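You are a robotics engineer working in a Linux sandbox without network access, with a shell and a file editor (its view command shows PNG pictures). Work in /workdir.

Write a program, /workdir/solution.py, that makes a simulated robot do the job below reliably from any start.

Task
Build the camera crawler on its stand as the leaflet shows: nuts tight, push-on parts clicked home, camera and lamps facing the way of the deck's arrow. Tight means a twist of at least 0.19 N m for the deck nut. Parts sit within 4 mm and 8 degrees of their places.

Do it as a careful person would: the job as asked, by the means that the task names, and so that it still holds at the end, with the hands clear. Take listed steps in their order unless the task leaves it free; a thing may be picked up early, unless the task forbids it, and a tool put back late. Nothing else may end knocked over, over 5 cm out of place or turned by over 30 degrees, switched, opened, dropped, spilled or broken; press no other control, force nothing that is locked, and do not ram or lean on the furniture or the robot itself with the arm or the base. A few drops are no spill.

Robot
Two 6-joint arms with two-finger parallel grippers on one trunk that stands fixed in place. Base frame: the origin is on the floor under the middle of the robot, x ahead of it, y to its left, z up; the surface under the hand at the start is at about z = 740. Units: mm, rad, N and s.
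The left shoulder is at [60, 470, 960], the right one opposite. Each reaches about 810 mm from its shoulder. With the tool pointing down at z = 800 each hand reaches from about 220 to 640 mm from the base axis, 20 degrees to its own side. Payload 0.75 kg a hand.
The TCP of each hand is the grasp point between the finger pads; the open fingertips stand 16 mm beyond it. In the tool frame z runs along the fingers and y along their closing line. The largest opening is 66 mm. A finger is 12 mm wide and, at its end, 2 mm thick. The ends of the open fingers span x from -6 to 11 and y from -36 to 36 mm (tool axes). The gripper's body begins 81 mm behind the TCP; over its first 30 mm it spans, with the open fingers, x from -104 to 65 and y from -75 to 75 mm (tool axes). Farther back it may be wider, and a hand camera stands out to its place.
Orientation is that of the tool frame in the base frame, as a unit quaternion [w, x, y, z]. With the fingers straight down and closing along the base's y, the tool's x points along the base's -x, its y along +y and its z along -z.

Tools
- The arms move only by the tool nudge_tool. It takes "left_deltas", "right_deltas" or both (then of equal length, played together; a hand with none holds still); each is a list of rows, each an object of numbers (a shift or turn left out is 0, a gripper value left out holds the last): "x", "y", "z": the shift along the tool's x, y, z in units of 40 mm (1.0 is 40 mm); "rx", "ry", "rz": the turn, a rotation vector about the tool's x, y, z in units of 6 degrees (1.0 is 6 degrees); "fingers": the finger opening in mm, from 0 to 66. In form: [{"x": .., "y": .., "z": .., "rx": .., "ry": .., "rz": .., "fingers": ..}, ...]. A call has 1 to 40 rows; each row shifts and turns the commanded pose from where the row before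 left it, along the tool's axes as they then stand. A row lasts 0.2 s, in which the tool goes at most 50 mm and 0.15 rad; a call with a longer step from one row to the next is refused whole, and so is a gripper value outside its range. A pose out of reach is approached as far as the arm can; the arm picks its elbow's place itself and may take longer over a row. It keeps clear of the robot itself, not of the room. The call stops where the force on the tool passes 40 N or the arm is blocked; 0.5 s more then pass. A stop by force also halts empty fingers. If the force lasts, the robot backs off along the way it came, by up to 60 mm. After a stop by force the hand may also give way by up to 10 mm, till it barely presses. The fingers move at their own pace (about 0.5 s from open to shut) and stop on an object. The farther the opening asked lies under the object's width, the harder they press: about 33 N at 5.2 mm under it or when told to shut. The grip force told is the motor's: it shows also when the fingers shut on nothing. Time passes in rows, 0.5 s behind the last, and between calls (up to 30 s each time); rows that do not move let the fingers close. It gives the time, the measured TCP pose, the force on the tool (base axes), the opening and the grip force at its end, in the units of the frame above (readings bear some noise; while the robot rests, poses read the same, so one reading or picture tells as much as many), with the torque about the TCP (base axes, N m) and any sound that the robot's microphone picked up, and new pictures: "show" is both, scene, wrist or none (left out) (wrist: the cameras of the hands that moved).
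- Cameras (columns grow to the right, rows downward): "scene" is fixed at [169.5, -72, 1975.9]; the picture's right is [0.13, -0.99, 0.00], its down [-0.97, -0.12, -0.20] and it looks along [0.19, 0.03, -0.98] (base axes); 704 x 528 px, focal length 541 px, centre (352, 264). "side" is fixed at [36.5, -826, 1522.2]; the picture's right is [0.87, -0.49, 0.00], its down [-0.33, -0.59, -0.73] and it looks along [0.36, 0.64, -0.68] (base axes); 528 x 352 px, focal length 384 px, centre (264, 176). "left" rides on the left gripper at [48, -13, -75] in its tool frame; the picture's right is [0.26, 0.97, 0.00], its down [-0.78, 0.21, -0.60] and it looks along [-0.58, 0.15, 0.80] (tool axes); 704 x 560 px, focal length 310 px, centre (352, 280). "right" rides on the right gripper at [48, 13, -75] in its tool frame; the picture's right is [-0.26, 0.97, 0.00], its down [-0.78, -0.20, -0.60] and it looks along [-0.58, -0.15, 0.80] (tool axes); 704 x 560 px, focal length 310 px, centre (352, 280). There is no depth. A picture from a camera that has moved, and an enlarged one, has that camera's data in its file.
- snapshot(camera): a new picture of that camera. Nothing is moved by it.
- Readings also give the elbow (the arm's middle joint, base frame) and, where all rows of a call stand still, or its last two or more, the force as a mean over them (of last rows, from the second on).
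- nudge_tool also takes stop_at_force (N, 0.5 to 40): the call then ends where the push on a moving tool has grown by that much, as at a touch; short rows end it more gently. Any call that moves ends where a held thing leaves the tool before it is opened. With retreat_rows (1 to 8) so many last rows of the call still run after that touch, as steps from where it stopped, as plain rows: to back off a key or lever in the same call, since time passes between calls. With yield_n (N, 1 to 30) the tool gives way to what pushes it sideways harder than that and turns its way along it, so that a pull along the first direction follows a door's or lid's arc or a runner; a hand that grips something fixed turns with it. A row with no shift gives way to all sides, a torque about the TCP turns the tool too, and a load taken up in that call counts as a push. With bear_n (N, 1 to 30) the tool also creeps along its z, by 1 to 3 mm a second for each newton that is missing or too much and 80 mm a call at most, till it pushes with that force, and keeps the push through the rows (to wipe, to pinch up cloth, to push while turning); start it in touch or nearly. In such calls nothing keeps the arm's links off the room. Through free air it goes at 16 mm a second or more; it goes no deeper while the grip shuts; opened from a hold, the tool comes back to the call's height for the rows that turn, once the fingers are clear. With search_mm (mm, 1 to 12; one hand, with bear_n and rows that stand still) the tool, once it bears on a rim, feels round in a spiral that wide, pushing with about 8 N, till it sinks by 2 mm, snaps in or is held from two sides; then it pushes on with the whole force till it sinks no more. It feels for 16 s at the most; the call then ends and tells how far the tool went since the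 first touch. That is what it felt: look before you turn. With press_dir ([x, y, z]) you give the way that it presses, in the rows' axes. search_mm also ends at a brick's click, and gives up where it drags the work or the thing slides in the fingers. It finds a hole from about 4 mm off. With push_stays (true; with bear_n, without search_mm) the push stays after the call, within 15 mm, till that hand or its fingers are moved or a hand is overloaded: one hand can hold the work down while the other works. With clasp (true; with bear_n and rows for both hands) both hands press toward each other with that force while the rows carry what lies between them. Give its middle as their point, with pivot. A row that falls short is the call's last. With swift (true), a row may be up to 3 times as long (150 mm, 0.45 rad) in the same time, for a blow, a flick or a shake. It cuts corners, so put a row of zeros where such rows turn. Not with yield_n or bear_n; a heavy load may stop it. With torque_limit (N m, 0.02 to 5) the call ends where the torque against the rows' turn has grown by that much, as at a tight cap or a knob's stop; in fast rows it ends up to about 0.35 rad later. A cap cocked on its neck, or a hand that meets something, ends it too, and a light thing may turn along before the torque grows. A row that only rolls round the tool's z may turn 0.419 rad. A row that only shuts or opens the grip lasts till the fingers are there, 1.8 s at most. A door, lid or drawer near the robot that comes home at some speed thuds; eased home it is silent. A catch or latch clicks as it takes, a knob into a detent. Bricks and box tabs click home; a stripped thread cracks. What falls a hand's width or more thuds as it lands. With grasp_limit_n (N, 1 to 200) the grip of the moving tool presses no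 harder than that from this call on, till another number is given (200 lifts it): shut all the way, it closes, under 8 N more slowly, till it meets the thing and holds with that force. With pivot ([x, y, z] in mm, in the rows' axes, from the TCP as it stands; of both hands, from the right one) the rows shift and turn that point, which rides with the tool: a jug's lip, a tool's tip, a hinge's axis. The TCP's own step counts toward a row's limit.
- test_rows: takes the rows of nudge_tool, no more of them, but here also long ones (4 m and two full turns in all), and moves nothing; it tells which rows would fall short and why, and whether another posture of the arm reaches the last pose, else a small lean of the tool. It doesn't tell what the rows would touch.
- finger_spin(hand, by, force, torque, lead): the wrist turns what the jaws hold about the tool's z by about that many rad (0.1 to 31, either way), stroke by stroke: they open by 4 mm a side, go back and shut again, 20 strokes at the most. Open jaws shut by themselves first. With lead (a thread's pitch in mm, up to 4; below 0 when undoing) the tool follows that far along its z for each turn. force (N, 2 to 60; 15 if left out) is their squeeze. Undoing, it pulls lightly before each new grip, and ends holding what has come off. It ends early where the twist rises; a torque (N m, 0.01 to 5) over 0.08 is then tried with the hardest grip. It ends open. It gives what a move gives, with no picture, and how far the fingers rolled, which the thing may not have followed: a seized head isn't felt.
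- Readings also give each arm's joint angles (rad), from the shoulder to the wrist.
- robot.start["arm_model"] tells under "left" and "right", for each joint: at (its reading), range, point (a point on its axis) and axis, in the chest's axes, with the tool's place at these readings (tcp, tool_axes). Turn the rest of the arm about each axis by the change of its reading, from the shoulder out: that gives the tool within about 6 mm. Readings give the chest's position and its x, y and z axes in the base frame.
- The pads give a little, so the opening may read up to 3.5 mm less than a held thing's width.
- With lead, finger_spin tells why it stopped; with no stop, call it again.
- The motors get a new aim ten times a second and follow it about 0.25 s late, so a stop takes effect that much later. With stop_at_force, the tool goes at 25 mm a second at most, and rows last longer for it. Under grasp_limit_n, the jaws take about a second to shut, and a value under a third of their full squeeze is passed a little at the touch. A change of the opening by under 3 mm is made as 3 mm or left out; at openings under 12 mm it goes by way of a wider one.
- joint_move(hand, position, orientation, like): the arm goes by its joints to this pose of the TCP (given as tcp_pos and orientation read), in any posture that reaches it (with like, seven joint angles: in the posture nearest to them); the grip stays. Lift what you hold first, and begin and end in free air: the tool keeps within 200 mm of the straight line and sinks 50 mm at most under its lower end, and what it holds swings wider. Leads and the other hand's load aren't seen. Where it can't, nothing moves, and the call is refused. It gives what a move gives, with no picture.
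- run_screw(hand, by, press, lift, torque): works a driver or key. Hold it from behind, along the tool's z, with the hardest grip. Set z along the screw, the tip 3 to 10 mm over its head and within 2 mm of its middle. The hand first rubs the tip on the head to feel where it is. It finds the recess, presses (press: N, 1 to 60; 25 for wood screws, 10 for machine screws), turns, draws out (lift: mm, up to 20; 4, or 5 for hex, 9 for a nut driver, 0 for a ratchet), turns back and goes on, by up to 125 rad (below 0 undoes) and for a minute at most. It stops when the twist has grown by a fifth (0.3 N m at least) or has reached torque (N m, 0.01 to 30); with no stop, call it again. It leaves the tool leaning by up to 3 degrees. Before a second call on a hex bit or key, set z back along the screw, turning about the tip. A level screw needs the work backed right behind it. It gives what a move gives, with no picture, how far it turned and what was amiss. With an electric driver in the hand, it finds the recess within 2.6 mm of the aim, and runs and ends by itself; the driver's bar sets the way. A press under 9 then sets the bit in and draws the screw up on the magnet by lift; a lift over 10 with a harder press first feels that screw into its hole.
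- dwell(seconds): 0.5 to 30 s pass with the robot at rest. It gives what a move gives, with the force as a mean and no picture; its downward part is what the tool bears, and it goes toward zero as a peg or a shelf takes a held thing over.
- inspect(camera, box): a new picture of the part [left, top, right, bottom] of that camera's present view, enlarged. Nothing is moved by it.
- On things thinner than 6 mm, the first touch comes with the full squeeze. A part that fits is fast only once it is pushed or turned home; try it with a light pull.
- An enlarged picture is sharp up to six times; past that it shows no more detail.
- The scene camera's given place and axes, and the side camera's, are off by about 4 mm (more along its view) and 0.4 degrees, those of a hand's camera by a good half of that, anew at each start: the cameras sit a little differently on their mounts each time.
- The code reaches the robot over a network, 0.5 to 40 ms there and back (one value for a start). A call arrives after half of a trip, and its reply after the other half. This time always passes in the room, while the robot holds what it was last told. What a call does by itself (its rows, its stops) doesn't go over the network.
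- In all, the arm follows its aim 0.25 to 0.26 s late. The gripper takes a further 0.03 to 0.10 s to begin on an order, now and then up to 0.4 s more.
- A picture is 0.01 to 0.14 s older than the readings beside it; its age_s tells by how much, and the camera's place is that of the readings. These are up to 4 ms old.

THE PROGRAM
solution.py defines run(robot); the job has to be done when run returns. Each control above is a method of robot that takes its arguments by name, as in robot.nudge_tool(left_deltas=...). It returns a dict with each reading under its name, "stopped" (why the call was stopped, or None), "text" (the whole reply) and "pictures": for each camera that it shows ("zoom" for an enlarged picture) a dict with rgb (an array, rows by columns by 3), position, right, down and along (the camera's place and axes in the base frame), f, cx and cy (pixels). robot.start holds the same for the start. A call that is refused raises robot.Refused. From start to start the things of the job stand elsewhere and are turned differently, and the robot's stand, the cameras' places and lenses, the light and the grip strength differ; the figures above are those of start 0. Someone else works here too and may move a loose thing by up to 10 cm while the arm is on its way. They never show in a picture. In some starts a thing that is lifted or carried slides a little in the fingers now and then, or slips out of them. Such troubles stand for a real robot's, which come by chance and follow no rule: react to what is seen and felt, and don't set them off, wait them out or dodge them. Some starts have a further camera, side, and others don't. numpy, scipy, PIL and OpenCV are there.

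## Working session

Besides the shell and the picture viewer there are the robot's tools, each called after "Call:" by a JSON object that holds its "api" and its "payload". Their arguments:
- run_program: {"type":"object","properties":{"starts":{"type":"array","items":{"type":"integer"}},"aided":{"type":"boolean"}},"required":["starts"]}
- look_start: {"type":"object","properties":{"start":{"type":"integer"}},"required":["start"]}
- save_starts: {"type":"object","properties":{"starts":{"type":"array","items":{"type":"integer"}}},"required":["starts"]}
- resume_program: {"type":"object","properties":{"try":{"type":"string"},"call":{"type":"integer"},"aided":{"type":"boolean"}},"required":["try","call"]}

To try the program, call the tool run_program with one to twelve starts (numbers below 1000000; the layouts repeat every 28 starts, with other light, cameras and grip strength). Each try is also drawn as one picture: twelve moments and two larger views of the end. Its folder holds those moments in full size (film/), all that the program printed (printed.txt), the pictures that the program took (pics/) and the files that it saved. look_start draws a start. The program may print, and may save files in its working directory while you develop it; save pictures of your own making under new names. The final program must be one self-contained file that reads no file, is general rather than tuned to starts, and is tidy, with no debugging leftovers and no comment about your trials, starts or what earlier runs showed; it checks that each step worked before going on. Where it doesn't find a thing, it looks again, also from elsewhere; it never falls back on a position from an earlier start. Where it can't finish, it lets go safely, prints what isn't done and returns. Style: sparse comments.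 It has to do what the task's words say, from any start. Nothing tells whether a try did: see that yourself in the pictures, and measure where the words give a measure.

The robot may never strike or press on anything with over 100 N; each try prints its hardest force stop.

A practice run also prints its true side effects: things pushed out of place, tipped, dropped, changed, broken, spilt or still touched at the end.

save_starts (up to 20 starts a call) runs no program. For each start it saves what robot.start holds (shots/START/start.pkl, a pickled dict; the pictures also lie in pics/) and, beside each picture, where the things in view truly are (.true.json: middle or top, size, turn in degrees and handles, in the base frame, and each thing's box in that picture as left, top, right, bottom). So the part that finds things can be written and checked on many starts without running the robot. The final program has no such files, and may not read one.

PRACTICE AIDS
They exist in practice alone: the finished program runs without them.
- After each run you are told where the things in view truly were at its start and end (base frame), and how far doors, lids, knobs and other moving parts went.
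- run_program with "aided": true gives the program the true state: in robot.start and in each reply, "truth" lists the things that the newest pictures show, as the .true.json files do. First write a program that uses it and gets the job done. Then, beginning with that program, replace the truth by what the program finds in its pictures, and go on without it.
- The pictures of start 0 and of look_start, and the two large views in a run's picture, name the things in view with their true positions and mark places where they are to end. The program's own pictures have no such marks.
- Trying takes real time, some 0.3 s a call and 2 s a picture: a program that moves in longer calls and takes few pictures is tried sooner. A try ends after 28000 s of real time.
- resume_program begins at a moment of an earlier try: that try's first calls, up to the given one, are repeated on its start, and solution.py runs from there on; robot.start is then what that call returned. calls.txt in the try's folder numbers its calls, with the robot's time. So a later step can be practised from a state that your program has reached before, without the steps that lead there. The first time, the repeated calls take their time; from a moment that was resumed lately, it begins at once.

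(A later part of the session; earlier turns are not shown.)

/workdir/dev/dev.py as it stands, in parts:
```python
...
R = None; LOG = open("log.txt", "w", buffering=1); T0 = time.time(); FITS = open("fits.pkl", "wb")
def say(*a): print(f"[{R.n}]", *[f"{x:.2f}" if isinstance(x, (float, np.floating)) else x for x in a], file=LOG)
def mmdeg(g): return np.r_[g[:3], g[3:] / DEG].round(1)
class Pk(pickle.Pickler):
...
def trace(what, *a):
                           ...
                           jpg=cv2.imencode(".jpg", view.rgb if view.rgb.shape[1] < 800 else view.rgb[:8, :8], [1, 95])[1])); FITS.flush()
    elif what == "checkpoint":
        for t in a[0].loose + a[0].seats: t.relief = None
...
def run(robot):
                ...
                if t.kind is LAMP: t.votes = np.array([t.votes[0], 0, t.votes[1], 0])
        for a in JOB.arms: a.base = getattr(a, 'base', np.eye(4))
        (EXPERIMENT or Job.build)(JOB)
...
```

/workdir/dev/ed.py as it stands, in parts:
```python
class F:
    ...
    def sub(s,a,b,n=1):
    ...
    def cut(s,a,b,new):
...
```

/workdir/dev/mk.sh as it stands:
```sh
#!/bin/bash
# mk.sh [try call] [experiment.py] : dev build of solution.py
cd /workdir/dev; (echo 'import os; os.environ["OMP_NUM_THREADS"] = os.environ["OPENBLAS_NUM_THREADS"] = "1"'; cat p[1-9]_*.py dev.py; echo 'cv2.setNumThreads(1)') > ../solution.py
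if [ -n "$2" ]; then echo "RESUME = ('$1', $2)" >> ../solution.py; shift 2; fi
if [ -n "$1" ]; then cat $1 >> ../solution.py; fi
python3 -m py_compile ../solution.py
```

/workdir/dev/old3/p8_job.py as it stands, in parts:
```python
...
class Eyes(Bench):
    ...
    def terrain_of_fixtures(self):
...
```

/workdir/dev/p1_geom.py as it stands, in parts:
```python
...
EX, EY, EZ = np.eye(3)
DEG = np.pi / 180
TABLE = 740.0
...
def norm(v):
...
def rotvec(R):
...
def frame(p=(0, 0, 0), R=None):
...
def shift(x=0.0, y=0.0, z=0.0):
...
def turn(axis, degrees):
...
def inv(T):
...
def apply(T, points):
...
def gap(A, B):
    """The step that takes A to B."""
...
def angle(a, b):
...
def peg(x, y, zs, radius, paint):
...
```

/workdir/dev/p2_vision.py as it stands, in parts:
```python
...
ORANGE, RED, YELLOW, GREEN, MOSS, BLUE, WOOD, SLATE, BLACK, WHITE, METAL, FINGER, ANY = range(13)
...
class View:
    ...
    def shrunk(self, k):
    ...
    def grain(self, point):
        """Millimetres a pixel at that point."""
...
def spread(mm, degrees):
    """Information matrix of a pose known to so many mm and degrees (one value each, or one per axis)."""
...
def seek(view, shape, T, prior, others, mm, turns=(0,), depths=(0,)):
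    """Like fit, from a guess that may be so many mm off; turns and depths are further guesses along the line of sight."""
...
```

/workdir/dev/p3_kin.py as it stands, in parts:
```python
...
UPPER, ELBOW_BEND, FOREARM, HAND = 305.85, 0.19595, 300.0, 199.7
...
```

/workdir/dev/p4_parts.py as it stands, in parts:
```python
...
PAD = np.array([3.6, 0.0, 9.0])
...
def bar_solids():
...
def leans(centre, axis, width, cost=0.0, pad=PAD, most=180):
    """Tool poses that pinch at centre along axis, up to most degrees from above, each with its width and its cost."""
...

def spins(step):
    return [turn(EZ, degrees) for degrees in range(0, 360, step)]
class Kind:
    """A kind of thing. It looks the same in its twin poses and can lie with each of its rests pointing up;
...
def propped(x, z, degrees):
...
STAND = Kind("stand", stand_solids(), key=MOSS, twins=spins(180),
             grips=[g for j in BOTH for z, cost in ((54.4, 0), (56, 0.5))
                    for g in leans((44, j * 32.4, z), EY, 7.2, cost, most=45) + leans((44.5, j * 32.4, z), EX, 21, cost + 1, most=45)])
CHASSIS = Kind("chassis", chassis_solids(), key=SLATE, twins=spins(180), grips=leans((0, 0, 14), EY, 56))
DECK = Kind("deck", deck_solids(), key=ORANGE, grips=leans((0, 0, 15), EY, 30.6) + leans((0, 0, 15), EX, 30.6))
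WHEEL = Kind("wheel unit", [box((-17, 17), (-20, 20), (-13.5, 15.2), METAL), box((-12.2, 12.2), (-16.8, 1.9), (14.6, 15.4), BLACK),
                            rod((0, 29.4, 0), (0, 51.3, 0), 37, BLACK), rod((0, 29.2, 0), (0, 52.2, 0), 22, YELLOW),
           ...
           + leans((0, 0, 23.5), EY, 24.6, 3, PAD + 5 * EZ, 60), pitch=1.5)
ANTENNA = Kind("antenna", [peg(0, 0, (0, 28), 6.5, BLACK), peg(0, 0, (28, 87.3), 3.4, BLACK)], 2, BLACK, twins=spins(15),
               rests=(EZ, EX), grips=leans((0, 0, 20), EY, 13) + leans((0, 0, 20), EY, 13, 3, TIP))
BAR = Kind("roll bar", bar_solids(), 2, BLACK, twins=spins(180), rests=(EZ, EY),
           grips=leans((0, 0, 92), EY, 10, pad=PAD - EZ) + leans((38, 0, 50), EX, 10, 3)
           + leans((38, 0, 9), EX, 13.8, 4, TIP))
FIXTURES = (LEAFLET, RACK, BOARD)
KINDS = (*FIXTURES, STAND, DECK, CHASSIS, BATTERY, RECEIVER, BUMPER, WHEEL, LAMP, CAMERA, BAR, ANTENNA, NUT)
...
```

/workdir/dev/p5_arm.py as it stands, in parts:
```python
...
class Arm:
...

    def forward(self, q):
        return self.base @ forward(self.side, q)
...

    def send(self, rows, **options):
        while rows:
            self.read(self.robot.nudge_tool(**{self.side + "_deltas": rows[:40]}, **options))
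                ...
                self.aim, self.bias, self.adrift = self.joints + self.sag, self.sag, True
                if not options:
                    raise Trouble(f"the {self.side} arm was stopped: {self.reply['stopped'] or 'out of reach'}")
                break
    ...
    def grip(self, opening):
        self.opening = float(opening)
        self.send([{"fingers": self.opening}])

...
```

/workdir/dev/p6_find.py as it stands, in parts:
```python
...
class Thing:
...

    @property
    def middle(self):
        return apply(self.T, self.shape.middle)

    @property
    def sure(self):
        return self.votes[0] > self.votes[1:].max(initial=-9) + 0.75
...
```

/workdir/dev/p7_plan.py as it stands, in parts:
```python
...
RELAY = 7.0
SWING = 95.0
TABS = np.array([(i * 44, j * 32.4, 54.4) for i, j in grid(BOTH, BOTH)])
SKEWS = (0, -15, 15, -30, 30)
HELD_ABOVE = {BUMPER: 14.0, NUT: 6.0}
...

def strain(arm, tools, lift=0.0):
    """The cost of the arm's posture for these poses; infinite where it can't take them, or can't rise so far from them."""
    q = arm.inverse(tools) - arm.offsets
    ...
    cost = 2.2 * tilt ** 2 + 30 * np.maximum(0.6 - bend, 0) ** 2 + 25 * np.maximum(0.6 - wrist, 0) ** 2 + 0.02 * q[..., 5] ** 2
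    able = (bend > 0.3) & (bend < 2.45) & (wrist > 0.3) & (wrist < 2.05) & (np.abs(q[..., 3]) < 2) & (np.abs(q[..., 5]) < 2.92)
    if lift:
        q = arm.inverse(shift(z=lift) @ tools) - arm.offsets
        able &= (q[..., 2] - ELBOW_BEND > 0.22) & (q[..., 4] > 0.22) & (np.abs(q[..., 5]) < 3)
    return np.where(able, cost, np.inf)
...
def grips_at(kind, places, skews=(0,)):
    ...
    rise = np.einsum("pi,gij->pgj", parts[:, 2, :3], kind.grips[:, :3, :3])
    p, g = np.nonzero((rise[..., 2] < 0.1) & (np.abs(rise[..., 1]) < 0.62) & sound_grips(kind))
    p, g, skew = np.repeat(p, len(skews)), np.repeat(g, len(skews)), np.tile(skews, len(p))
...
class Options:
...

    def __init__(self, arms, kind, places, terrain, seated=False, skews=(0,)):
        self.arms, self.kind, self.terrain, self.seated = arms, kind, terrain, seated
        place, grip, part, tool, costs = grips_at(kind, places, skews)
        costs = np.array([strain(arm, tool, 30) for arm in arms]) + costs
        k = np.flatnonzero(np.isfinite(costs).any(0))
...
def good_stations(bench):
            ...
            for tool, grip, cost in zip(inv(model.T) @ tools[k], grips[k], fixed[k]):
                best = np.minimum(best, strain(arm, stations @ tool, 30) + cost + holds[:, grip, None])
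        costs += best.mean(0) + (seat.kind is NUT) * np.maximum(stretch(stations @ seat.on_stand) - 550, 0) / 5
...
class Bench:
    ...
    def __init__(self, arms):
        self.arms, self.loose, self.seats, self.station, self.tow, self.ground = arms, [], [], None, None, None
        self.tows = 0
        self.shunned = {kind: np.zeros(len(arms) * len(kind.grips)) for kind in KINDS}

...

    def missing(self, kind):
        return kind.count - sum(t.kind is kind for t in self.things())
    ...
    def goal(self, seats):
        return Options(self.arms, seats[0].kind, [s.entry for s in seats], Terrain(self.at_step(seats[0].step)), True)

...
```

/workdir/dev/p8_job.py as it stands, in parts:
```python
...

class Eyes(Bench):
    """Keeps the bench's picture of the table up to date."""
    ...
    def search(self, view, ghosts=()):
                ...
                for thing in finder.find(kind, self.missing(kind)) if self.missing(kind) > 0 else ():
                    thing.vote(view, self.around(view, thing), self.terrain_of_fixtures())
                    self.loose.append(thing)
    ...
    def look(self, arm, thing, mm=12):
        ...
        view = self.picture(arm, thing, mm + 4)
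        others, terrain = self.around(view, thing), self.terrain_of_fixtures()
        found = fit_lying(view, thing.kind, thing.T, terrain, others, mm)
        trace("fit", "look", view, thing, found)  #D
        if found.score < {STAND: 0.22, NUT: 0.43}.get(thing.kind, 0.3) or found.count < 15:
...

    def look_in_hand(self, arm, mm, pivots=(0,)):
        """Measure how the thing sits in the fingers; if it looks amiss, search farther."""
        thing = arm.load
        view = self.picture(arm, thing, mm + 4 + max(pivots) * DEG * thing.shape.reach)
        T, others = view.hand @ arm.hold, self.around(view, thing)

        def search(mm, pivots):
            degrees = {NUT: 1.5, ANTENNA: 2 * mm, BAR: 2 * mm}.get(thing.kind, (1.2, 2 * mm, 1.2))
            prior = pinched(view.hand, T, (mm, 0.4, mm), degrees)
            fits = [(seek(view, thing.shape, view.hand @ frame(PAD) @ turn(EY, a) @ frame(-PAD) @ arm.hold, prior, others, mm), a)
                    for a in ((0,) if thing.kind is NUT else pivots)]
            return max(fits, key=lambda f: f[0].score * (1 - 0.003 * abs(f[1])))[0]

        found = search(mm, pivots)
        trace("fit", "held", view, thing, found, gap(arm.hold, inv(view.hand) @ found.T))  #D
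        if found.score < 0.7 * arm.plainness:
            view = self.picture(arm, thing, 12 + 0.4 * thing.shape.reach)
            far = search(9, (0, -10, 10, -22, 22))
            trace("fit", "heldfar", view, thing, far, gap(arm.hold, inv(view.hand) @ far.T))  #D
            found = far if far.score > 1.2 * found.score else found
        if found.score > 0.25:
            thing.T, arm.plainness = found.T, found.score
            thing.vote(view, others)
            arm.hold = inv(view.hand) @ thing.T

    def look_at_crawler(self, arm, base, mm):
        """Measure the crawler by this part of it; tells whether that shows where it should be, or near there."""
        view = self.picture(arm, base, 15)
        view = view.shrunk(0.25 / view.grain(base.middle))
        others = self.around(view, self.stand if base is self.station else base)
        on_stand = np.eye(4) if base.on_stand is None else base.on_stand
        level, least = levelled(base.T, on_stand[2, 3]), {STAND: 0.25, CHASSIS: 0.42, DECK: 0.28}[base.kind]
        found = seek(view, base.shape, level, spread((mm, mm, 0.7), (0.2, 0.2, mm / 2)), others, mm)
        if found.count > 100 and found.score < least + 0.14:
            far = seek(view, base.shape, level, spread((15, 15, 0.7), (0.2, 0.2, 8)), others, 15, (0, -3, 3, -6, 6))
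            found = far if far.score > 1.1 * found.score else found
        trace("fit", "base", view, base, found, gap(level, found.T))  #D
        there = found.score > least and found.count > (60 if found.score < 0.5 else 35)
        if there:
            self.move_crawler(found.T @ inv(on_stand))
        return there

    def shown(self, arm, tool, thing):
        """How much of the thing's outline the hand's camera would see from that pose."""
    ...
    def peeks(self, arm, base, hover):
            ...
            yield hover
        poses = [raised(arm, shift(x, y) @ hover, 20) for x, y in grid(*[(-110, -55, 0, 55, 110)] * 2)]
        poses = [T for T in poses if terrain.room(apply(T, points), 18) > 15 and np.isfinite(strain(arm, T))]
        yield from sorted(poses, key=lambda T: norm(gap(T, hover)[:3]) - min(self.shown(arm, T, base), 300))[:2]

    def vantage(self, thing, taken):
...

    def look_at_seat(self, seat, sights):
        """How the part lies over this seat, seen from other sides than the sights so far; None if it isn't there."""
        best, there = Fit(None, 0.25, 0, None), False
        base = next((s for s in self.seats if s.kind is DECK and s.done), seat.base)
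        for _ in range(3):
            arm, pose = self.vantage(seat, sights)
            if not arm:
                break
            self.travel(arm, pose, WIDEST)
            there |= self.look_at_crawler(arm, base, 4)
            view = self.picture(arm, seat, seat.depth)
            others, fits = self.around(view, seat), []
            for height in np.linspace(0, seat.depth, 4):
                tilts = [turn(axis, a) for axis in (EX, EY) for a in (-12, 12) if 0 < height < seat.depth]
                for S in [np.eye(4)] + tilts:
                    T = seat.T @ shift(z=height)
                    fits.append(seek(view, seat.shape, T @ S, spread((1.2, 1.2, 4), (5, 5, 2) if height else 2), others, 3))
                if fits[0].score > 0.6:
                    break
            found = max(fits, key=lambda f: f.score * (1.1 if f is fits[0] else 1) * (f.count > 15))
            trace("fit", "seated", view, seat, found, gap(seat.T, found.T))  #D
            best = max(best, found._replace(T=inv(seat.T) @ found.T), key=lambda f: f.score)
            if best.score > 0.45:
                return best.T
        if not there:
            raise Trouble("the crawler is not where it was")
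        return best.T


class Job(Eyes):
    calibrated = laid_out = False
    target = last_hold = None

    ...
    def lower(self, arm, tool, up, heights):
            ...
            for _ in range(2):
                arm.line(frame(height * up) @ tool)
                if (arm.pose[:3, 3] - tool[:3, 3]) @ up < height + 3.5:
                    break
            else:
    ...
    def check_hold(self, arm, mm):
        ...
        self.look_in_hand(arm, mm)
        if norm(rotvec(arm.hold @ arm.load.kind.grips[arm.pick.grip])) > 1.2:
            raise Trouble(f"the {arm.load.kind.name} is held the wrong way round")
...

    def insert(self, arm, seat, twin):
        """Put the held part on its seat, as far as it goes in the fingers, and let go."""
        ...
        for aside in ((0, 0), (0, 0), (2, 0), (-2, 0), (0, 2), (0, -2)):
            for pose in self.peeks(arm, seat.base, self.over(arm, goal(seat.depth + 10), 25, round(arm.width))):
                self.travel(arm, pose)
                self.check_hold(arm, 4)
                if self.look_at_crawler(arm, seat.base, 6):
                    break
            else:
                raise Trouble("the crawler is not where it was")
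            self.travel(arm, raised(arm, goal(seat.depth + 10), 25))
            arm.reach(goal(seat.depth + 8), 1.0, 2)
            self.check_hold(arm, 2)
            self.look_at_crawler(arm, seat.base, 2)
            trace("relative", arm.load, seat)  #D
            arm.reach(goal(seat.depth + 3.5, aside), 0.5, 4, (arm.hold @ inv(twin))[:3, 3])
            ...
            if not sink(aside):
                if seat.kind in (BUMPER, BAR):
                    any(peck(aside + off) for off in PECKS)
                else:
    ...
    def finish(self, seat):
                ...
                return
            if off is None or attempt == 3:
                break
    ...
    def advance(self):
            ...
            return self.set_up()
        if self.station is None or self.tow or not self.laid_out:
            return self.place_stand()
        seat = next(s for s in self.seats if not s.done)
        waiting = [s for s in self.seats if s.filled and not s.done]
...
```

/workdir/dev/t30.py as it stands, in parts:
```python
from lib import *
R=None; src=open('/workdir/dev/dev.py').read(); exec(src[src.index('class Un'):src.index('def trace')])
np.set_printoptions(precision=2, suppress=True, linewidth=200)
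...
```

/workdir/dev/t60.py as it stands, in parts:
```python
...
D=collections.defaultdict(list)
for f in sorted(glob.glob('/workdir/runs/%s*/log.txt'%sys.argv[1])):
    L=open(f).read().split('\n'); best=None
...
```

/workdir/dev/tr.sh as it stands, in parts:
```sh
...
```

View /workdir/pics/m.png

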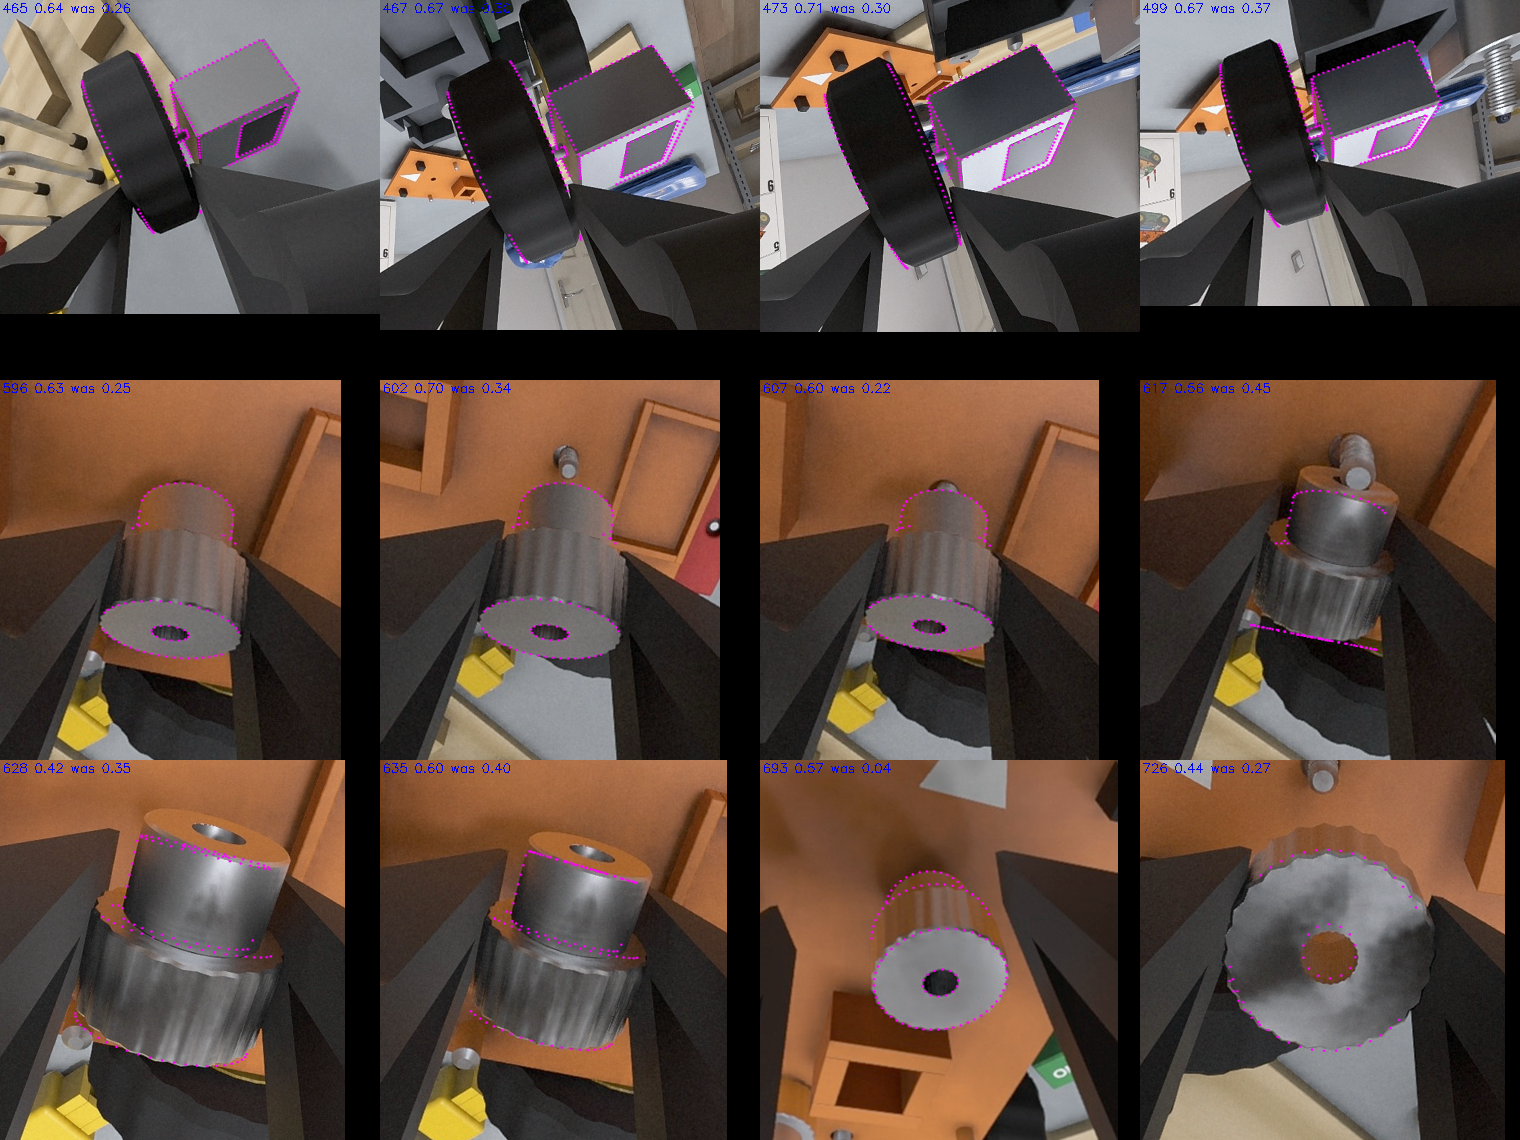

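```bash
cd /workdir/dev; cat ed.py; cat > e1.py <<'EOF'
from ed import *
f=F(8)
f.cut('    def look_in_hand(self, arm, mm, pivots=(0,)):','    def shown(self, arm, tool, thing):','''    def look_in_hand(self, arm, mm, pivots=(0,)):
        """Measure how the thing sits in the fingers; if it looks amiss, search farther."""
        def search(mm, pivots, degrees, depths=(0,)):
            starts = [view.hand @ frame(PAD) @ turn(EY, a) @ frame(-PAD) @ arm.hold for a in pivots]
            fits = [seek(view, thing.shape, T, pinched(view.hand, T, (mm, 1 if len(depths) > 1 else 0.4, mm), degrees),
                         self.around(view, thing), mm, depths=depths) for T in starts]
            return max(zip(fits, pivots), key=lambda f: f[0].score * (1 - 0.002 * abs(f[1])))[0]

        thing, pivots = arm.load, (0,) if arm.load.kind is NUT else pivots
        view = self.picture(arm, thing, mm + 4 + max(pivots) * DEG * thing.shape.reach)
        found = search(mm, pivots, {NUT: 1.5, ANTENNA: 2 * mm, BAR: 2 * mm}.get(thing.kind, (1.2, 2 * mm, 1.2)))
        trace("fit", "held", view, thing, found, gap(arm.hold, inv(view.hand) @ found.T))  #D
        enough = max(0.7 * arm.plainness, 0.42)
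        if found.score < enough:
            view = self.picture(arm, thing, 12 + 0.6 * thing.shape.reach)
        for farther in (((0, -10, 10, -22, 22), (1.2, 18, 1.2)), (range(-90, 91, 15), (8, 18, 8), (0, -9, 9))):
            if found.score < enough:
                far = search(9, *farther)
                trace("fit", "heldfar", view, thing, far, gap(arm.hold, inv(view.hand) @ far.T))  #D
                found = far if far.score > max(1.25 * found.score, 0.36) else found
        if found.score > 0.25:
            thing.T, arm.plainness = found.T, found.score
            if not (thing.sure and thing.kind is WHEEL):
                thing.vote(view, self.around(view, thing))
            arm.hold = inv(view.hand) @ thing.T

    def look_at_crawler(self, arm, base, mm):
        """Measure the crawler by this part of it. Gives how well that shows, over 1 if it is there; nan if too little is in view."""
        view = self.picture(arm, base, 15)
        view = view.shrunk(0.25 / view.grain(base.middle))
        others = self.around(view, self.stand if base is self.station else base)
        on_stand = np.eye(4) if base.on_stand is None else base.on_stand
        level, least = levelled(base.T, on_stand[2, 3]), {STAND: 0.25, CHASSIS: 0.42, DECK: 0.28}[base.kind]
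        found = seek(view, base.shape, level, spread((mm, mm, 0.7), (0.2, 0.2, mm / 2)), others, mm)
        if found.count > 100 and found.score < least + 0.14:
            far = seek(view, base.shape, level, spread((15, 15, 0.7), (0.2, 0.2, 8)), others, 15, (0, -3, 3, -6, 6))
            found = far if far.score > 1.1 * found.score else found
        trace("fit", "base", view, base, found, gap(level, found.T))  #D
        if found.count < (35 if found.score > 0.5 else 60 if found.score > least else 90):
            return np.nan
        if found.score > least:
            self.move_crawler(found.T @ inv(on_stand))
        return found.score / least

''')
f.sub('''        poses = [raised(arm, shift(x, y) @ hover, 20) for x, y in grid(*[(-110, -55, 0, 55, 110)] * 2)]
        poses = [T for T in poses if terrain.room(apply(T, points), 18) > 15 and np.isfinite(strain(arm, T))]
        yield from sorted(poses, key=lambda T: norm(gap(T, hover)[:3]) - min(self.shown(arm, T, base), 300))[:2]
''','''        poses = [raised(arm, shift(x, y) @ hover, z) for step, z in ((55, 20), (85, 80)) for x, y in grid(*[step * np.arange(-2, 3)] * 2)]
        poses = [T for T in poses if terrain.room(apply(T, points), 18) > 15 and np.isfinite(strain(arm, T))]
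        yield from sorted(poses, key=lambda T: 0.6 * norm(gap(T, hover)[:3]) - min(self.shown(arm, T, base), 220))[:2]
''')
f.cut('    def look_at_seat(self, seat, sights):','class Job(Eyes):','''    def look_at_seat(self, seat, sights):
        """How the part lies over this seat, seen from other sides than the sights so far; None if it isn't there."""
        def agreement(T):
            return np.mean([seek(view, seat.shape, T, spread(1.5, 3), view.hidden, 3).score for view in views])

        views, offs, there, best = [], [], False, (0, None)
        base = next((s for s in self.seats if s.kind is DECK and s.done), seat.base)
        for _ in range(3):
            arm, pose = self.vantage(seat, sights)
            if not arm:
                break
            self.travel(arm, pose, WIDEST)
            there |= self.look_at_crawler(arm, base, 4) > 1
            view = self.picture(arm, seat, seat.depth + 12 * len(views))
            view.T, view.hidden = inv(seat.T) @ view.T, [(shape, inv(seat.T) @ T) for shape, T in self.around(view, seat)]
            near = fit_seated(view, seat)
            trace("seated", view, seat, near)  #D
            if near.score > 0.5:
                return near.T
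            far = seek(view, seat.shape, shift(z=seat.depth), spread(12, 12), view.hidden, 22, (0, -15, 15), (0, -15, 15))
            trace("seated", view, seat, far)  #D
            views, offs = views + [view], offs + [(near.T, 1), (far.T, 0.85)]
            best = max(((agreement(T) * trust, T) for T, trust in offs), key=lambda b: b[0])
            trace("say", "agreement", best[0], mmdeg(gap(np.eye(4), best[1])))  #D
            if len(views) > 1 and best[0] > 0.42:
                return best[1]
        if not there:
            raise Trouble("the crawler is not where it was")
        return best[1] if best[0] > 0.3 else None


''')
f.sub('''class Eyes(Bench):''','''def fit_seated(view, seat):
    """Fit a part that is on its seat or part of the way in, in the seat's frame."""
    fits = []
    for height in np.linspace(0, seat.depth, 4):
        tilts = [turn(axis, a) for axis in (EX, EY) for a in (-12, 12) if 0 < height < seat.depth]
        prior = spread((1.2, 1.2, 4), (5, 5, 2) if height else 2)
        fits += [seek(view, seat.shape, shift(z=height) @ S, prior, view.hidden, 3) for S in [np.eye(4)] + tilts]
        if fits[0].score > 0.6:
            break
    fits = [f._replace(score=f.score * (f.count > 15)) for f in fits]
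    return max(fits, key=lambda f: f.score * (1.1 if f is fits[0] else 1))


class Eyes(Bench):''')
f.sub('''        others, terrain = self.around(view, thing), self.terrain_of_fixtures()
        found = fit_lying(view, thing.kind, thing.T, terrain, others, mm)
''','''        others, terrain = self.around(view, thing), self.terrain_under(thing)
        poses = [thing.T] + [thing.T @ shift(z=25) @ turn(EX, 180)] * (thing.kind is NUT)
        found = max((fit_lying(view, thing.kind, T, terrain, others, mm) for T in poses), key=lambda f: f.score)
''')
f.sub("thing.vote(view, self.around(view, thing), self.terrain_of_fixtures())","thing.vote(view, self.around(view, thing), self.terrain_under(thing))")
f.sub('''            for pose in self.peeks(arm, seat.base, self.over(arm, goal(seat.depth + 10), 25, round(arm.width))):
                self.travel(arm, pose)
                self.check_hold(arm, 4)
                if self.look_at_crawler(arm, seat.base, 6):
                    break
            else:
                raise Trouble("the crawler is not where it was")
            self.travel(arm, raised(arm, goal(seat.depth + 10), 25))
            arm.reach(goal(seat.depth + 8), 1.0, 2)
            self.check_hold(arm, 2)
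            self.look_at_crawler(arm, seat.base, 2)
''','''            self.aim_at(arm, seat, goal)
''')
f.sub('''    def insert(self, arm, seat, twin):''','''    def aim_at(self, arm, seat, goal):
        """Bring the held part close over its seat and measure both; goal gives the tool's pose for a height."""
        seen = []
        for pose in self.peeks(arm, seat.base, self.over(arm, goal(seat.depth + 10), 25, round(arm.width))):
            self.travel(arm, pose)
            self.check_hold(arm, 4)
            seen.append(self.look_at_crawler(arm, seat.base, 6))
            if seen[-1] > 1:
                break
        else:
            if not np.isnan(seen).all():
                raise Trouble("the crawler is not where it was")
        low = goal(HELD_ABOVE.get(seat.kind, 0) + 5)
        if arm.swing > 0.25 and not np.isfinite(strain(arm, low) + crowding(Terrain(self.things(arm.load)), low, arm.width)):
            raise Trouble(f"the {seat.kind.name} has swung in the fingers")
        self.travel(arm, raised(arm, goal(seat.depth + 10), 25))
        arm.reach(goal(seat.depth + 8), 1.0, 2)
        self.check_hold(arm, 2)
        if self.look_at_crawler(arm, seat.base, 2) < 0.55:
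            raise Trouble("the crawler has moved")

    def insert(self, arm, seat, twin):''')
f.sub("if seat.kind in (BUMPER, BAR):\n                    any(peck","if seat.kind in (BUMPER, BAR, NUT):\n                    any(peck")
f.sub("if norm(rotvec(arm.hold @ arm.load.kind.grips[arm.pick.grip])) > 1.2:","if arm.swing > 1.2:")
f.sub("            if off is None or attempt == 3:","            if off is None or norm(off[:2, 3]) > 7 or attempt == 3:")
f.sub('''                arm.line(frame(height * up) @ tool)
                if (arm.pose''','''                arm.line(frame(height * up) @ tool)
                trace("lower", height, gap(frame(height * up) @ tool, arm.pose), arm.force) if (arm.pose[:3, 3] - tool[:3, 3]) @ up > height + 3.5 else None  #D
                if (arm.pose''')
f=F(5)
f.sub('''    def forward(self, q):''','''    @property
    def swing(self):
        """How far the load is turned in the fingers from the grip that was meant."""
        return norm(rotvec(self.hold @ self.load.kind.grips[self.pick.grip]))

    def forward(self, q):''')
f.sub('''                if not options:
                    raise''','''                if not options and moving:
                    raise''')
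f.sub('''    def send(self, rows, **options):
''','''    def send(self, rows, moving=True, **options):
''')
f.sub('''self.send([{"fingers": self.opening}])''','''self.send([{"fingers": self.opening}], moving=False)''')
f=F(7)
f.sub('''def strain(arm, tools, lift=0.0):
    """The cost of the arm's posture for these poses; infinite where it can't take them, or can't rise so far from them."""''','''def strain(arm, tools, lift=0.0, reserve=0.0):
    """The cost of the arm's posture for these poses; infinite where it can't take them, with that reserve
    in the elbow, or can't rise so far from them."""''')
f.sub("able = (bend > 0.3) & (bend < 2.45)","able = (bend > 0.3 + reserve) & (bend < 2.45)")
f.sub("able &= (q[..., 2] - ELBOW_BEND > 0.22) &","able &= (q[..., 2] - ELBOW_BEND > 0.22 + reserve) &")
f.sub("(np.abs(rise[..., 1]) < 0.62)","(np.abs(rise[..., 1]) < 0.87)")
f.sub("terrain, seated=False, skews=(0,)):","terrain, seated=False, skews=(0,), reserve=0.0):")
f.sub("costs = np.array([strain(arm, tool, 30) for arm in arms]) + costs","costs = np.array([strain(arm, tool, 30, reserve) for arm in arms]) + costs")
f.sub("best = np.minimum(best, strain(arm, stations @ tool, 30) + cost","best = np.minimum(best, strain(arm, stations @ tool, 30, RESERVE) + cost")
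f.sub("SWING = 95.0\n","SWING = 95.0\nRESERVE = 0.2\n")
f.sub('''    def missing(self, kind):''','''    def terrain_under(self, thing):
        return Terrain([t for t in self.things(thing) if t.kind in (*FIXTURES, STAND) or t.on_stand is not None])

    def missing(self, kind):''')
f.sub('''Terrain(self.at_step(seats[0].step)), True)''','''Terrain(self.at_step(seats[0].step)), True,
                       reserve=0 if self.seats[0].filled else RESERVE)''')
EOF
python3 e1.py; python3 - <<'EOF'
s=open('/workdir/dev/dev.py').read()
s=s.replace('''    elif what == "checkpoint":''','''    elif what == "seated":
        view, seat, found = a
        say("fit seated", seat.kind.name, found.score, round(found.count), mmdeg(gap(np.eye(4), found.T)))
        Pk(FITS).dump(dict(n=R.n, tag="seated", kind=seat.kind, before=np.eye(4), found=found, T=view.T, f=view.f, centre=view.centre, others=view.hidden, jpg=cv2.imencode(".jpg", view.rgb, [1, 95])[1])); FITS.flush()
    elif what == "checkpoint":''',1)
open('/workdir/dev/dev.py','w').write(s)
EOF
./mk.sh; grep -n "look_at_crawler" p8_job.py; cat t21.py allplan.sh pl.sh
```

```text
class F:
    def __init__(s,n):
        import glob; s.p=glob.glob(f'/workdir/dev/p{n}_*.py')[0] if isinstance(n,int) else n; s.s=open(s.p).read()
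    def sub(s,a,b,n=1):
        assert s.s.count(a)>=1,a
        assert n==0 or s.s.count(a)==n,(s.s.count(a),a)
        s.s=s.s.replace(a,b); s.save(); return s
    def cut(s,a,b,new):
        i=s.s.index(a); j=s.s.index(b,i) if b else len(s.s); s.s=s.s[:i]+new+s.s[j:]; s.save(); return s
    def save(s): open(s.p,'w').write(s.s)
274:    def look_at_crawler(self, arm, base, mm):
341:            there |= self.look_at_crawler(arm, base, 4) > 1
579:            seen.append(self.look_at_crawler(arm, seat.base, 6))
591:        if self.look_at_crawler(arm, seat.base, 2) < 0.55:
from lib import *
def trace(w,*a):
    if w=='say': print('#',*a)
import lib; lib.trace=trace
def tl(T): return angle(T[:3,2],-EZ)
def rest_of(t): return int(np.argmax([max((r[2,:3]@S[:3,:3].T)@t.T[2,:3] for S in t.kind.twins) for r in t.kind.rests]))
def dump(s,b,t):
    ter=Terrain(b.things()); im=cv2.applyColorMap(np.uint8(np.clip(np.sqrt((ter.heights-TABLE)/130),0,1)*255),cv2.COLORMAP_VIRIDIS); im[b.ground==0]//=2
    P=lambda p:(int(p[1]-AREA_LO[1]),int(p[0]-AREA_LO[0]))
    for a in b.arms: cv2.circle(im,P(shoulder(a.side)),590,(255,255,255),1)
    o=b.places(t.kind,b.things(t))
    for p in np.unique(np.round((o.part@np.r_[t.shape.middle,1])[:,:2]),axis=0): cv2.circle(im,P(p),5,(0,0,255),-1)
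    cv2.circle(im,P(t.middle),30,(255,0,255),2); cv2.polylines(im,[np.array([P(p) for p in apply(b.station.T,[(125,78,0),(125,-78,0),(-125,-78,0),(-125,78,0)])])],True,(0,255,255))
    im=im[::-1,::-1][150:,240:].copy(); cv2.putText(im,f'{s} {t.kind.name}',(5,40),0,1.4,(255,255,255),2)
    cv2.imwrite(f'/tmp/gap{s}_{t.kind.name[:3]}.png',im)
    pickle.dump(dict(loose=[(KINDS.index(x.kind),x.T) for x in b.loose],i=b.loose.index(t),st=b.station.T,tow=b.tow,filled=[x.filled for x in b.seats]),open(f'/tmp/gap{s}_{t.kind.name[:3]}.pkl','wb'))
class Sim(Job):
    def __init__(b,s):
        Bench.__init__(b,[A('left'),A('right')]); b.ground=np.load(f'/tmp/ground{s}.npy'); b.loose=found(s); b.out=[]; b.s=s; b.n=0
    def take(b,t,plan):
        r=b.r=plan()
        if r is None: raise Trouble()
        b.t=t; b.n+=1
        if b.n>70: raise SystemExit(' '.join(b.out))
        b.out.append(f"{t.kind.name[:3]}{r.pick.arm.side[0].upper()}{tl(r.pick.tool):.0f}/{tl(r.put.tool):.0f}{'*' if r.relays else ''}"); return r
    def lay(b,arm,T): b.t.T=T@inv(b.r.pick.part)@b.t.T
    def insert(b,arm,seat,twin): seat.filled=seat.done=True; b.loose.remove(b.t)
    def drag(b):
        for p in b.parts:
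            if b.in_the_way(p,0): b.out.append('NOCLEAR '+p.kind.name); dump(b.s,b,p)
        b.stand.T=b.station.T; b.tow=None; b.out.append('>')
for s in map(int,sys.argv[1:]):
    t0=time.time(); b=Sim(s); T=b.stand.T; b.look_about=lambda k:None
    while b.station is None or b.tow or not b.laid_out: b.place_stand()
    st=b.station.T; t1=time.time()
    b.out=[f'{s}: {T[:2,3].round()} {heading(T):.0f} -> {st[:2,3].round()} {heading(st):.0f} ({t1-t0:.0f}s)']+b.out+['|']
    for x in b.seats:
        while not x.done:
            try: b.fit_next(x.kind)
            except Trouble:
                t=[t for t in b.parts if t.kind is x.kind]; x.filled=x.done=True
                if t:
                    t=t[0]; dump(s,b,t); b.out.append(f'NOROUTE({t.kind.name} {t.middle.round()} r{rest_of(t)} take {b.ways_to_take(t,b.things()).least():.0f})'); b.loose.remove(t)
                else: b.out.append('MISSING '+x.kind.name)
    print(' '.join(b.out),f'| {b.n} legs {t1-t0:.0f}+{time.time()-t1:.0f}s',flush=True)
import resource; print("rss MB",resource.getrusage(0).ru_maxrss//1024)
#!/bin/bash
cd /workdir/dev; rm -f /tmp/gap*; export OMP_NUM_THREADS=1
python3 t21.py $(seq 0 2 27) > /tmp/planA.txt 2>&1 & python3 t21.py $(seq 1 2 27) > /tmp/planB.txt 2>&1; wait
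#!/bin/bash
sort -n /tmp/planA.txt /tmp/planB.txt | python3 -c "
import sys,re
for l in sys.stdin:
    print(l.split('(')[0], *re.findall(r'NOROUTE\([^)]*\)|NOCLEAR \w+|MISSING \w+',l), l.split('|')[-1].strip())"
```

```bash
cd /workdir/dev; cat > e1.py <<'EOF'
from ed import *
f=F(7)
f.sub('''Terrain(self.at_step(seats[0].step)), True,
                       reserve=0 if self.seats[0].filled else RESERVE)''','''Terrain(self.at_step(seats[0].step)), True, reserve=self.reserve)''')
f.sub("        self.tows = 0\n","        self.tows, self.reserve = 0, RESERVE\n")
f=F(8)
f.sub('''        if self.station is None or self.tow or not self.laid_out:
            return self.place_stand()
''','''        self.reserve = RESERVE * (self.station is None or bool(self.tow) or not self.laid_out)
        if self.reserve:
            return self.place_stand()
''')
f=F('/workdir/dev/t21.py'); f.sub("st=b.station.T; t1=time.time()","st=b.station.T; t1=time.time(); b.reserve=0")
f=F('/workdir/dev/dev.py'); f.sub("        for a in JOB.arms: a.base =","        JOB.reserve = getattr(JOB,'reserve',0)\n        for a in JOB.arms: a.base =")
EOF
python3 e1.py; ./mk.sh; ls /tmp/ground*.npy | wc -l; cp /tmp/planA.txt /tmp/oldA.txt; cp /tmp/planB.txt /tmp/oldB.txt; ./pl.sh > /tmp/oldpl.txt; (./allplan.sh > /dev/null 2>&1 &)
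```

```text
28
```

```bash
cd /workdir/runs; grep -H "TROUBLE" 03[5789]*/log.txt 040*/log.txt | grep -E "slipped|not where it was" | sed -E 's/\/log.txt//; s/TROUBLE the //; s/@.*\[(.*)\]/\1/' | cut -c1-150 | awk '{k=$1; sub(/:.*/,"",k); if (c[k]++<4) print}' | head -50
```

```text
035_start1009:[221] stand's tab slipped out 'advance', 'place_stand', 'drag'
035_start1020:[213] stand's tab slipped out 'advance', 'place_stand', 'drag'
035_start1020:[250] stand's tab slipped out 'advance', 'place_stand', 'drag'
035_start1020:[327] stand's tab slipped out 'advance', 'place_stand', 'drag'
035_start1028:[211] stand's tab slipped out 'advance', 'place_stand', 'drag'
037_start1008:[255] wheel unit is not where it was 'advance', 'fit_next', 'take', 'approach' 
037_start1008:[1303] crawler is not where it was 'advance', 'fit_next', 'insert' 
037_start1010:[70] lamp is not where it was 'advance', 'place_stand', 'lay_out', 'put_aside', 'take', 'approach' 
037_start1010:[1723] roll bar is not where it was 'advance', 'fit_next', 'take', 'approach' 
037_start1010:[1809] roll bar is not where it was 'advance', 'fit_next', 'take', 'approach' 
037_start1010:[1848] roll bar is not where it was 'advance', 'fit_next', 'take', 'approach' 
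037_start1011:[641] crawler is not where it was 'advance', 'fit_next', 'insert' 
037_start1011:[693] deck nut is not where it was 'advance', 'put_aside', 'take', 'approach' 
037_start1011:[741] deck nut is not where it was 'advance', 'put_aside', 'take', 'approach' 
037_start1011:[758] deck nut is not where it was 'advance', 'put_aside', 'take', 'approach' 
037_start1013:[525] crawler is not where it was 'advance', 'finish', 'look_at_seat' 
037_start1013:[572] crawler is not where it was 'advance', 'finish', 'look_at_seat' 
037_start1013:[596] crawler is not where it was 'advance', 'finish', 'look_at_seat' 
037_start1013:[620] crawler is not where it was 'advance', 'finish', 'look_at_seat' 
040_start1015:[400] crawler is not where it was 'advance', 'fit_next', 'insert' 
040_start1015:[440] crawler is not where it was 'advance', 'fit_next', 'insert' 
040_start1015:[481] crawler is not where it was 'advance', 'fit_next', 'insert' 
040_start1016:[666] crawler is not where it was 'advance', 'fit_next', 'insert' 
040_start1018:[350] mast camera slipped out 'advance', 'place_stand', 'lay_out', 'put_aside', 'lay' 
040_start1018:[704] wheel unit is not where it was 'advance', 'fit_next', 'take', 'approach' 
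040_start1019:[843] crawler is not where it was 'advance', 'fit_next', 'insert' 
040_start1019:[864] mast camera is not where it was 'advance', 'fit_next', 'take', 'approach' 
040_start1020:[892] deck nut is not where it was 'advance', 'fit_next', 'take', 'approach' 
040_start1020:[906] deck nut is not where it was 'advance', 'fit_next', 'take', 'approach' 
040_start1020:[920] deck nut is not where it was 'advance', 'fit_next', 'take', 'approach' 
040_start1020:[942] deck nut is not where it was 'advance', 'fit_next', 'take', 'approach' 
```

```bash
cd /workdir/dev; ./tr.sh 040 | cut -c1-420; grep -hE "slipped|leaves|left the" ../runs/040*/log.txt ../runs/037*/log.txt | cut -c1-200 | head -20
```

```text
== 040_start1015
[400] crawler is not where it was <fit_next.insert>  n=0;[440] crawler is not where it was <fit_next.insert>  n=0;[481] crawler is not where it was <fit_next.insert>  n=0;[585] right arm was stopped: the held thing left the tool <follow.send>  n=2;[648] wheel unit is held the wrong way round <take.check_hold>  n=3;
== 040_start1016
[147] wheel unit is held the wrong way round <take.check_hold>  n=0;[666] crawler is not where it was <fit_next.insert>  n=7;
== 040_start1017
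[549] wheel unit can't be got at <take.approach>  n=4;[568] wheel unit can't be got at <take.approach>  n=4;[587] wheel unit can't be got at <take.approach>  n=4;[618] wheel unit can't be got at <take.approach>  n=4;[637] wheel unit can't be got at <take.approach>  n=4;[656] wheel unit can't be got at <take.approach>  n=4;[675] wheel unit can't be got at <take.approach>  n=4;[706] wheel unit can't be got at <take.app
== 040_start1018
[181] right arm was stopped: the held thing left the tool <follow.send>  n=0;[230] hand met something <pinch.lower>  n=0;[321] hand met something <pinch.lower>  n=0;[350] mast camera slipped out <put_aside.lay>  n=0;[512] right arm was stopped: the held thing left the tool <follow.send>  n=3;[593] wheel unit can't be got at <take.approach>  n=4;[614] wheel unit can't be got at <take.approach>  n=4;[635] wheel unit ca
== 040_start1019
[273] hand met something <pinch.lower>  n=3;[843] crawler is not where it was <fit_next.insert>  n=12;[864] mast camera is not where it was <take.approach>  n=12;
== 040_start1020
[649] deck nut is not home <advance.finish>  n=10;[690] right arm was stopped: out of reach <grip.send>  n=9;[892] deck nut is not where it was <take.approach>  n=10;[906] deck nut is not where it was <take.approach>  n=10;[920] deck nut is not where it was <take.approach>  n=10;[942] deck nut is not where it was <take.approach>  n=10;[961] deck nut is not where it was <take.approach>  n=10;[980] deck nut is not wher
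== 040_start1021
[191] grip missed <drag.pinch>  n=0;[412] wheel unit is not home <advance.finish>  n=2;[1252] hand met something <lay.lower>  n=14;
[585] TEXT nudge_tool stopped in row 5 (right hand): the held thing left the tool CMD=MEAS
[585] TROUBLE the right arm was stopped: stopped in row 5 (right hand): the held thing left the tool; the commanded pose is now the measured one @ ['advance', 'fit_next', 'take', 'line', 'follow', 'se
[181] TEXT nudge_tool stopped in row 5 (right hand): the held thing left the tool CMD=MEAS
[181] TROUBLE the right arm was stopped: stopped in row 5 (right hand): the held thing left the tool; the commanded pose is now the measured one @ ['advance', 'place_stand', 'lay_out', 'put_aside', 't
[350] TROUBLE the mast camera slipped out @ ['advance', 'place_stand', 'lay_out', 'put_aside', 'lay'] 
[512] TEXT nudge_tool stopped in row 6 (right hand): the held thing left the tool CMD=MEAS
[512] TROUBLE the right arm was stopped: stopped in row 6 (right hand): the held thing left the tool; the commanded pose is now the measured one @ ['advance', 'fit_next', 'insert', 'travel', 'follow',
[142] TEXT nudge_tool stopped in row 4 (left hand): the held thing left the tool CMD=MEAS
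[90] TEXT nudge_tool stopped in row 4 (left hand): the held thing left the tool CMD=MEAS
[408] TEXT nudge_tool stopped in row 4 (left hand): the held thing left the tool CMD=MEAS
[1540] TEXT nudge_tool stopped in row 9 (right hand): the held thing left the tool CMD=MEAS
[1540] TROUBLE the right arm was stopped: stopped in row 9 (right hand): the held thing left the tool; the commanded pose is now the measured one @ ['advance', 'fit_next', 'insert', 'travel', 'follow'
[147] TEXT nudge_tool stopped in row 3 (left hand): the held thing left the tool CMD=MEAS
```

```bash
cd /workdir/dev; sleep 420; ./pl.sh > /tmp/newpl.txt; cat /tmp/newpl.txt | cut -c1-150; echo; cat /tmp/oldpl.txt | grep -E "NO|MISS" | cut -c1-150; pgrep -f t21.py
```

```text
# snags [np.int64 # snags [np.int64(0)]
# snags [np.int64 # snags [np.int64(0)]
# snags [np.int64 # snags [np.int64(0)]
# snags [np.int64 # snags [np.int64(0)]
# snags [np.int64 # snags [np.int64(0)]
# snags [np.int64 # snags [np.int64(0)]
# snags [np.int64 # snags [np.int64(0)]
# snags [np.int64 # snags [np.int64(0)]
# snags [np.int64 # snags [np.int64(0)]
# snags [np.int64 # snags [np.int64(0)]
# snags [np.int64 # snags [np.int64(0)]
0: [505.  -6.] 63 -> [335. -57.] -63  26 legs 55+15s
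1: [461.  38.] 2 -> [365. -35.] -179  22 legs 47+19s
2: [569. 165.] 95 -> [383.  56.] 74  NOCLEAR wheel 30 legs 76+16s
3: [527.  38.] 59 -> [333.  30.] 113  25 legs 61+16s
4: [517.  29.] 90 -> [388.  13.] 66  29 legs 70+13s
5: [527.  12.] 90 -> [408.  27.] 61  29 legs 63+13s
6: [504.  53.] 171 -> [384. -54.] -0  23 legs 61+17s
7: [530.  57.] 168 -> [387. -40.] -5  28 legs 60+12s
8: [527. 128.] 86 -> [419.  58.] 46  35 legs 82+15s
9: [511. 121.] 90 -> [398.  76.] 49  30 legs 66+18s
11: [560. 326.] 160 -> [424. 338.] 7  27 legs 53+19s

23: [616. 164.] 172 -> [467.  76.] 36  NOROUTE(mast camera [ 474. -411.  760.] r1 take 1) 27 legs 39+16s
25: [524. 137.] 23 -> [362.  23.] -174  NOROUTE(deck nut [849. 344. 752.] r1 take inf) NOROUTE(antenna [ 396. -142.  795.] r0 take 0) 20 legs 29+14s
17490
17494
```

```bash
cd /workdir/dev; cat > e1.py <<'EOF'
from ed import *
f=F(4)
f.cut('ANTENNA = Kind(','FIXTURES = ','''ANTENNA = Kind("antenna", [peg(0, 0, (0, 28), 6.5, BLACK), peg(0, 0, (28, 87.3), 3.4, BLACK)], 2, BLACK, twins=spins(15),
               rests=(EZ, EX), lays=(0, 1), grips=leans((0, 0, 20), EY, 13) + shallow((0, 0, 20), EY, 13))
BAR = Kind("roll bar", bar_solids(), 2, BLACK, twins=spins(180), rests=(EZ, propped(0, 0.022, 45)), lays=(0, 1),
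           grips=leans((0, 0, 92), EY, 10, pad=PAD - EZ) + shallow((38, 0, 50), EX, 10))
''')
f.sub('''def spins(step):''','''def shallow(centre, axis, width):
    """Grips with the very fingertips, for a thin thing that lies on the table."""
    return leans(centre, axis, width, 3, PAD + 3 * EZ) + leans(centre, axis, width, 4.5, PAD + 6 * EZ)


def spins(step):''')
EOF
python3 e1.py; cat > t62.py <<'EOF'
from lib import *
for k in (BAR,ANTENNA):
    T=shift(450,-100,TABLE)@k.rests[1]; P=apply(T,k.shape.skin)
    print(k.name,T.round(2), 'low ends',[P[(k.shape.skin[:,2]>a)&(k.shape.skin[:,2]<b),2].min().round(1) for a,b in((-1,14),(40,60),(80,99))])
    p,g,parts,tools,c=grips_at(k,[T]); ter=Terrain([])
    for gi,t,ci in zip(g,tools,c):
        print(gi,'lean %.0f'%angle(t[:3,2],-EZ),'cost %.1f'%ci,'room %.1f'%ter.room(apply(t,finger_points(24))),'rise %.2f'%t[2,1]) if t[2,0]>=-0.01 and abs(t[2,1])<.3 else 0
EOF
python3 t62.py
```

```text
roll bar [[  1.     0.     0.   450.  ]
 [  0.     0.02  -1.   -51.51]
 [  0.     1.     0.02 746.9 ]
 [  0.     0.     0.     1.  ]] low ends [np.float64(740.0), np.float64(742.8), np.float64(743.7)]
71 lean 16 cost 3.0 room 2.2 rise 0.00
73 lean 1 cost 3.0 room 3.4 rise 0.00
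74 lean 14 cost 3.0 room 2.4 rise 0.00
76 lean 29 cost 3.0 room 1.6 rise 0.00
115 lean 46 cost 4.5 room 3.2 rise 0.00
117 lean 31 cost 4.5 room 4.0 rise 0.00
119 lean 16 cost 4.5 room 5.1 rise 0.00
121 lean 1 cost 4.5 room 6.4 rise 0.00
122 lean 14 cost 4.5 room 5.3 rise 0.00
124 lean 29 cost 4.5 room 4.2 rise 0.00
126 lean 44 cost 4.5 room 3.3 rise 0.00
48 lean 1 cost 3.0 room 3.4 rise 0.00
50 lean 16 cost 3.0 room 2.2 rise 0.00
93 lean 29 cost 3.0 room 1.6 rise -0.00
95 lean 14 cost 3.0 room 2.4 rise -0.00
96 lean 1 cost 4.5 room 6.4 rise 0.00
98 lean 16 cost 4.5 room 5.1 rise 0.00
100 lean 31 cost 4.5 room 4.0 rise 0.00
102 lean 46 cost 4.5 room 3.2 rise 0.00
139 lean 44 cost 4.5 room 3.3 rise -0.00
141 lean 29 cost 4.5 room 4.2 rise -0.00
143 lean 14 cost 4.5 room 5.3 rise -0.00
antenna [[   0.      0.     -1.    493.65]
 [   0.      1.      0.   -100.  ]
 [   1.      0.      0.    746.5 ]
 [   0.      0.      0.      1.  ]] low ends [np.float64(740.0), np.float64(743.1), np.float64(743.1)]
84 lean 0 cost 3.0 room 2.0 rise 0.00
85 lean 0 cost 3.0 room 2.0 rise -0.00
127 lean 45 cost 4.5 room 1.8 rise 0.00
129 lean 30 cost 4.5 room 2.6 rise 0.00
131 lean 15 cost 4.5 room 3.7 rise 0.00
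132 lean 0 cost 4.5 room 5.0 rise 0.00
133 lean 0 cost 4.5 room 5.0 rise -0.00
134 lean 15 cost 4.5 room 3.7 rise 0.00
136 lean 30 cost 4.5 room 2.6 rise 0.00
138 lean 45 cost 4.5 room 1.8 rise 0.00
132 lean 15 cost 4.9 room 1.5 rise -0.26
133 lean 15 cost 4.9 room 1.5 rise 0.26
108 lean 15 cost 4.9 room 1.5 rise -0.26
109 lean 15 cost 4.9 room 1.5 rise 0.26
60 lean 0 cost 3.0 room 2.0 rise -0.00
61 lean 0 cost 3.0 room 2.0 rise 0.00
103 lean 45 cost 4.5 room 1.8 rise 0.00
105 lean 30 cost 4.5 room 2.6 rise 0.00
107 lean 15 cost 4.5 room 3.7 rise 0.00
108 lean 0 cost 4.5 room 5.0 rise -0.00
109 lean 0 cost 4.5 room 5.0 rise 0.00
110 lean 15 cost 4.5 room 3.7 rise -0.00
112 lean 30 cost 4.5 room 2.6 rise -0.00
114 lean 45 cost 4.5 room 1.8 rise -0.00
108 lean 15 cost 4.9 room 1.5 rise 0.26
109 lean 15 cost 4.9 room 1.5 rise -0.26
132 lean 15 cost 4.9 room 1.5 rise 0.26
133 lean 15 cost 4.9 room 1.5 rise -0.26
```

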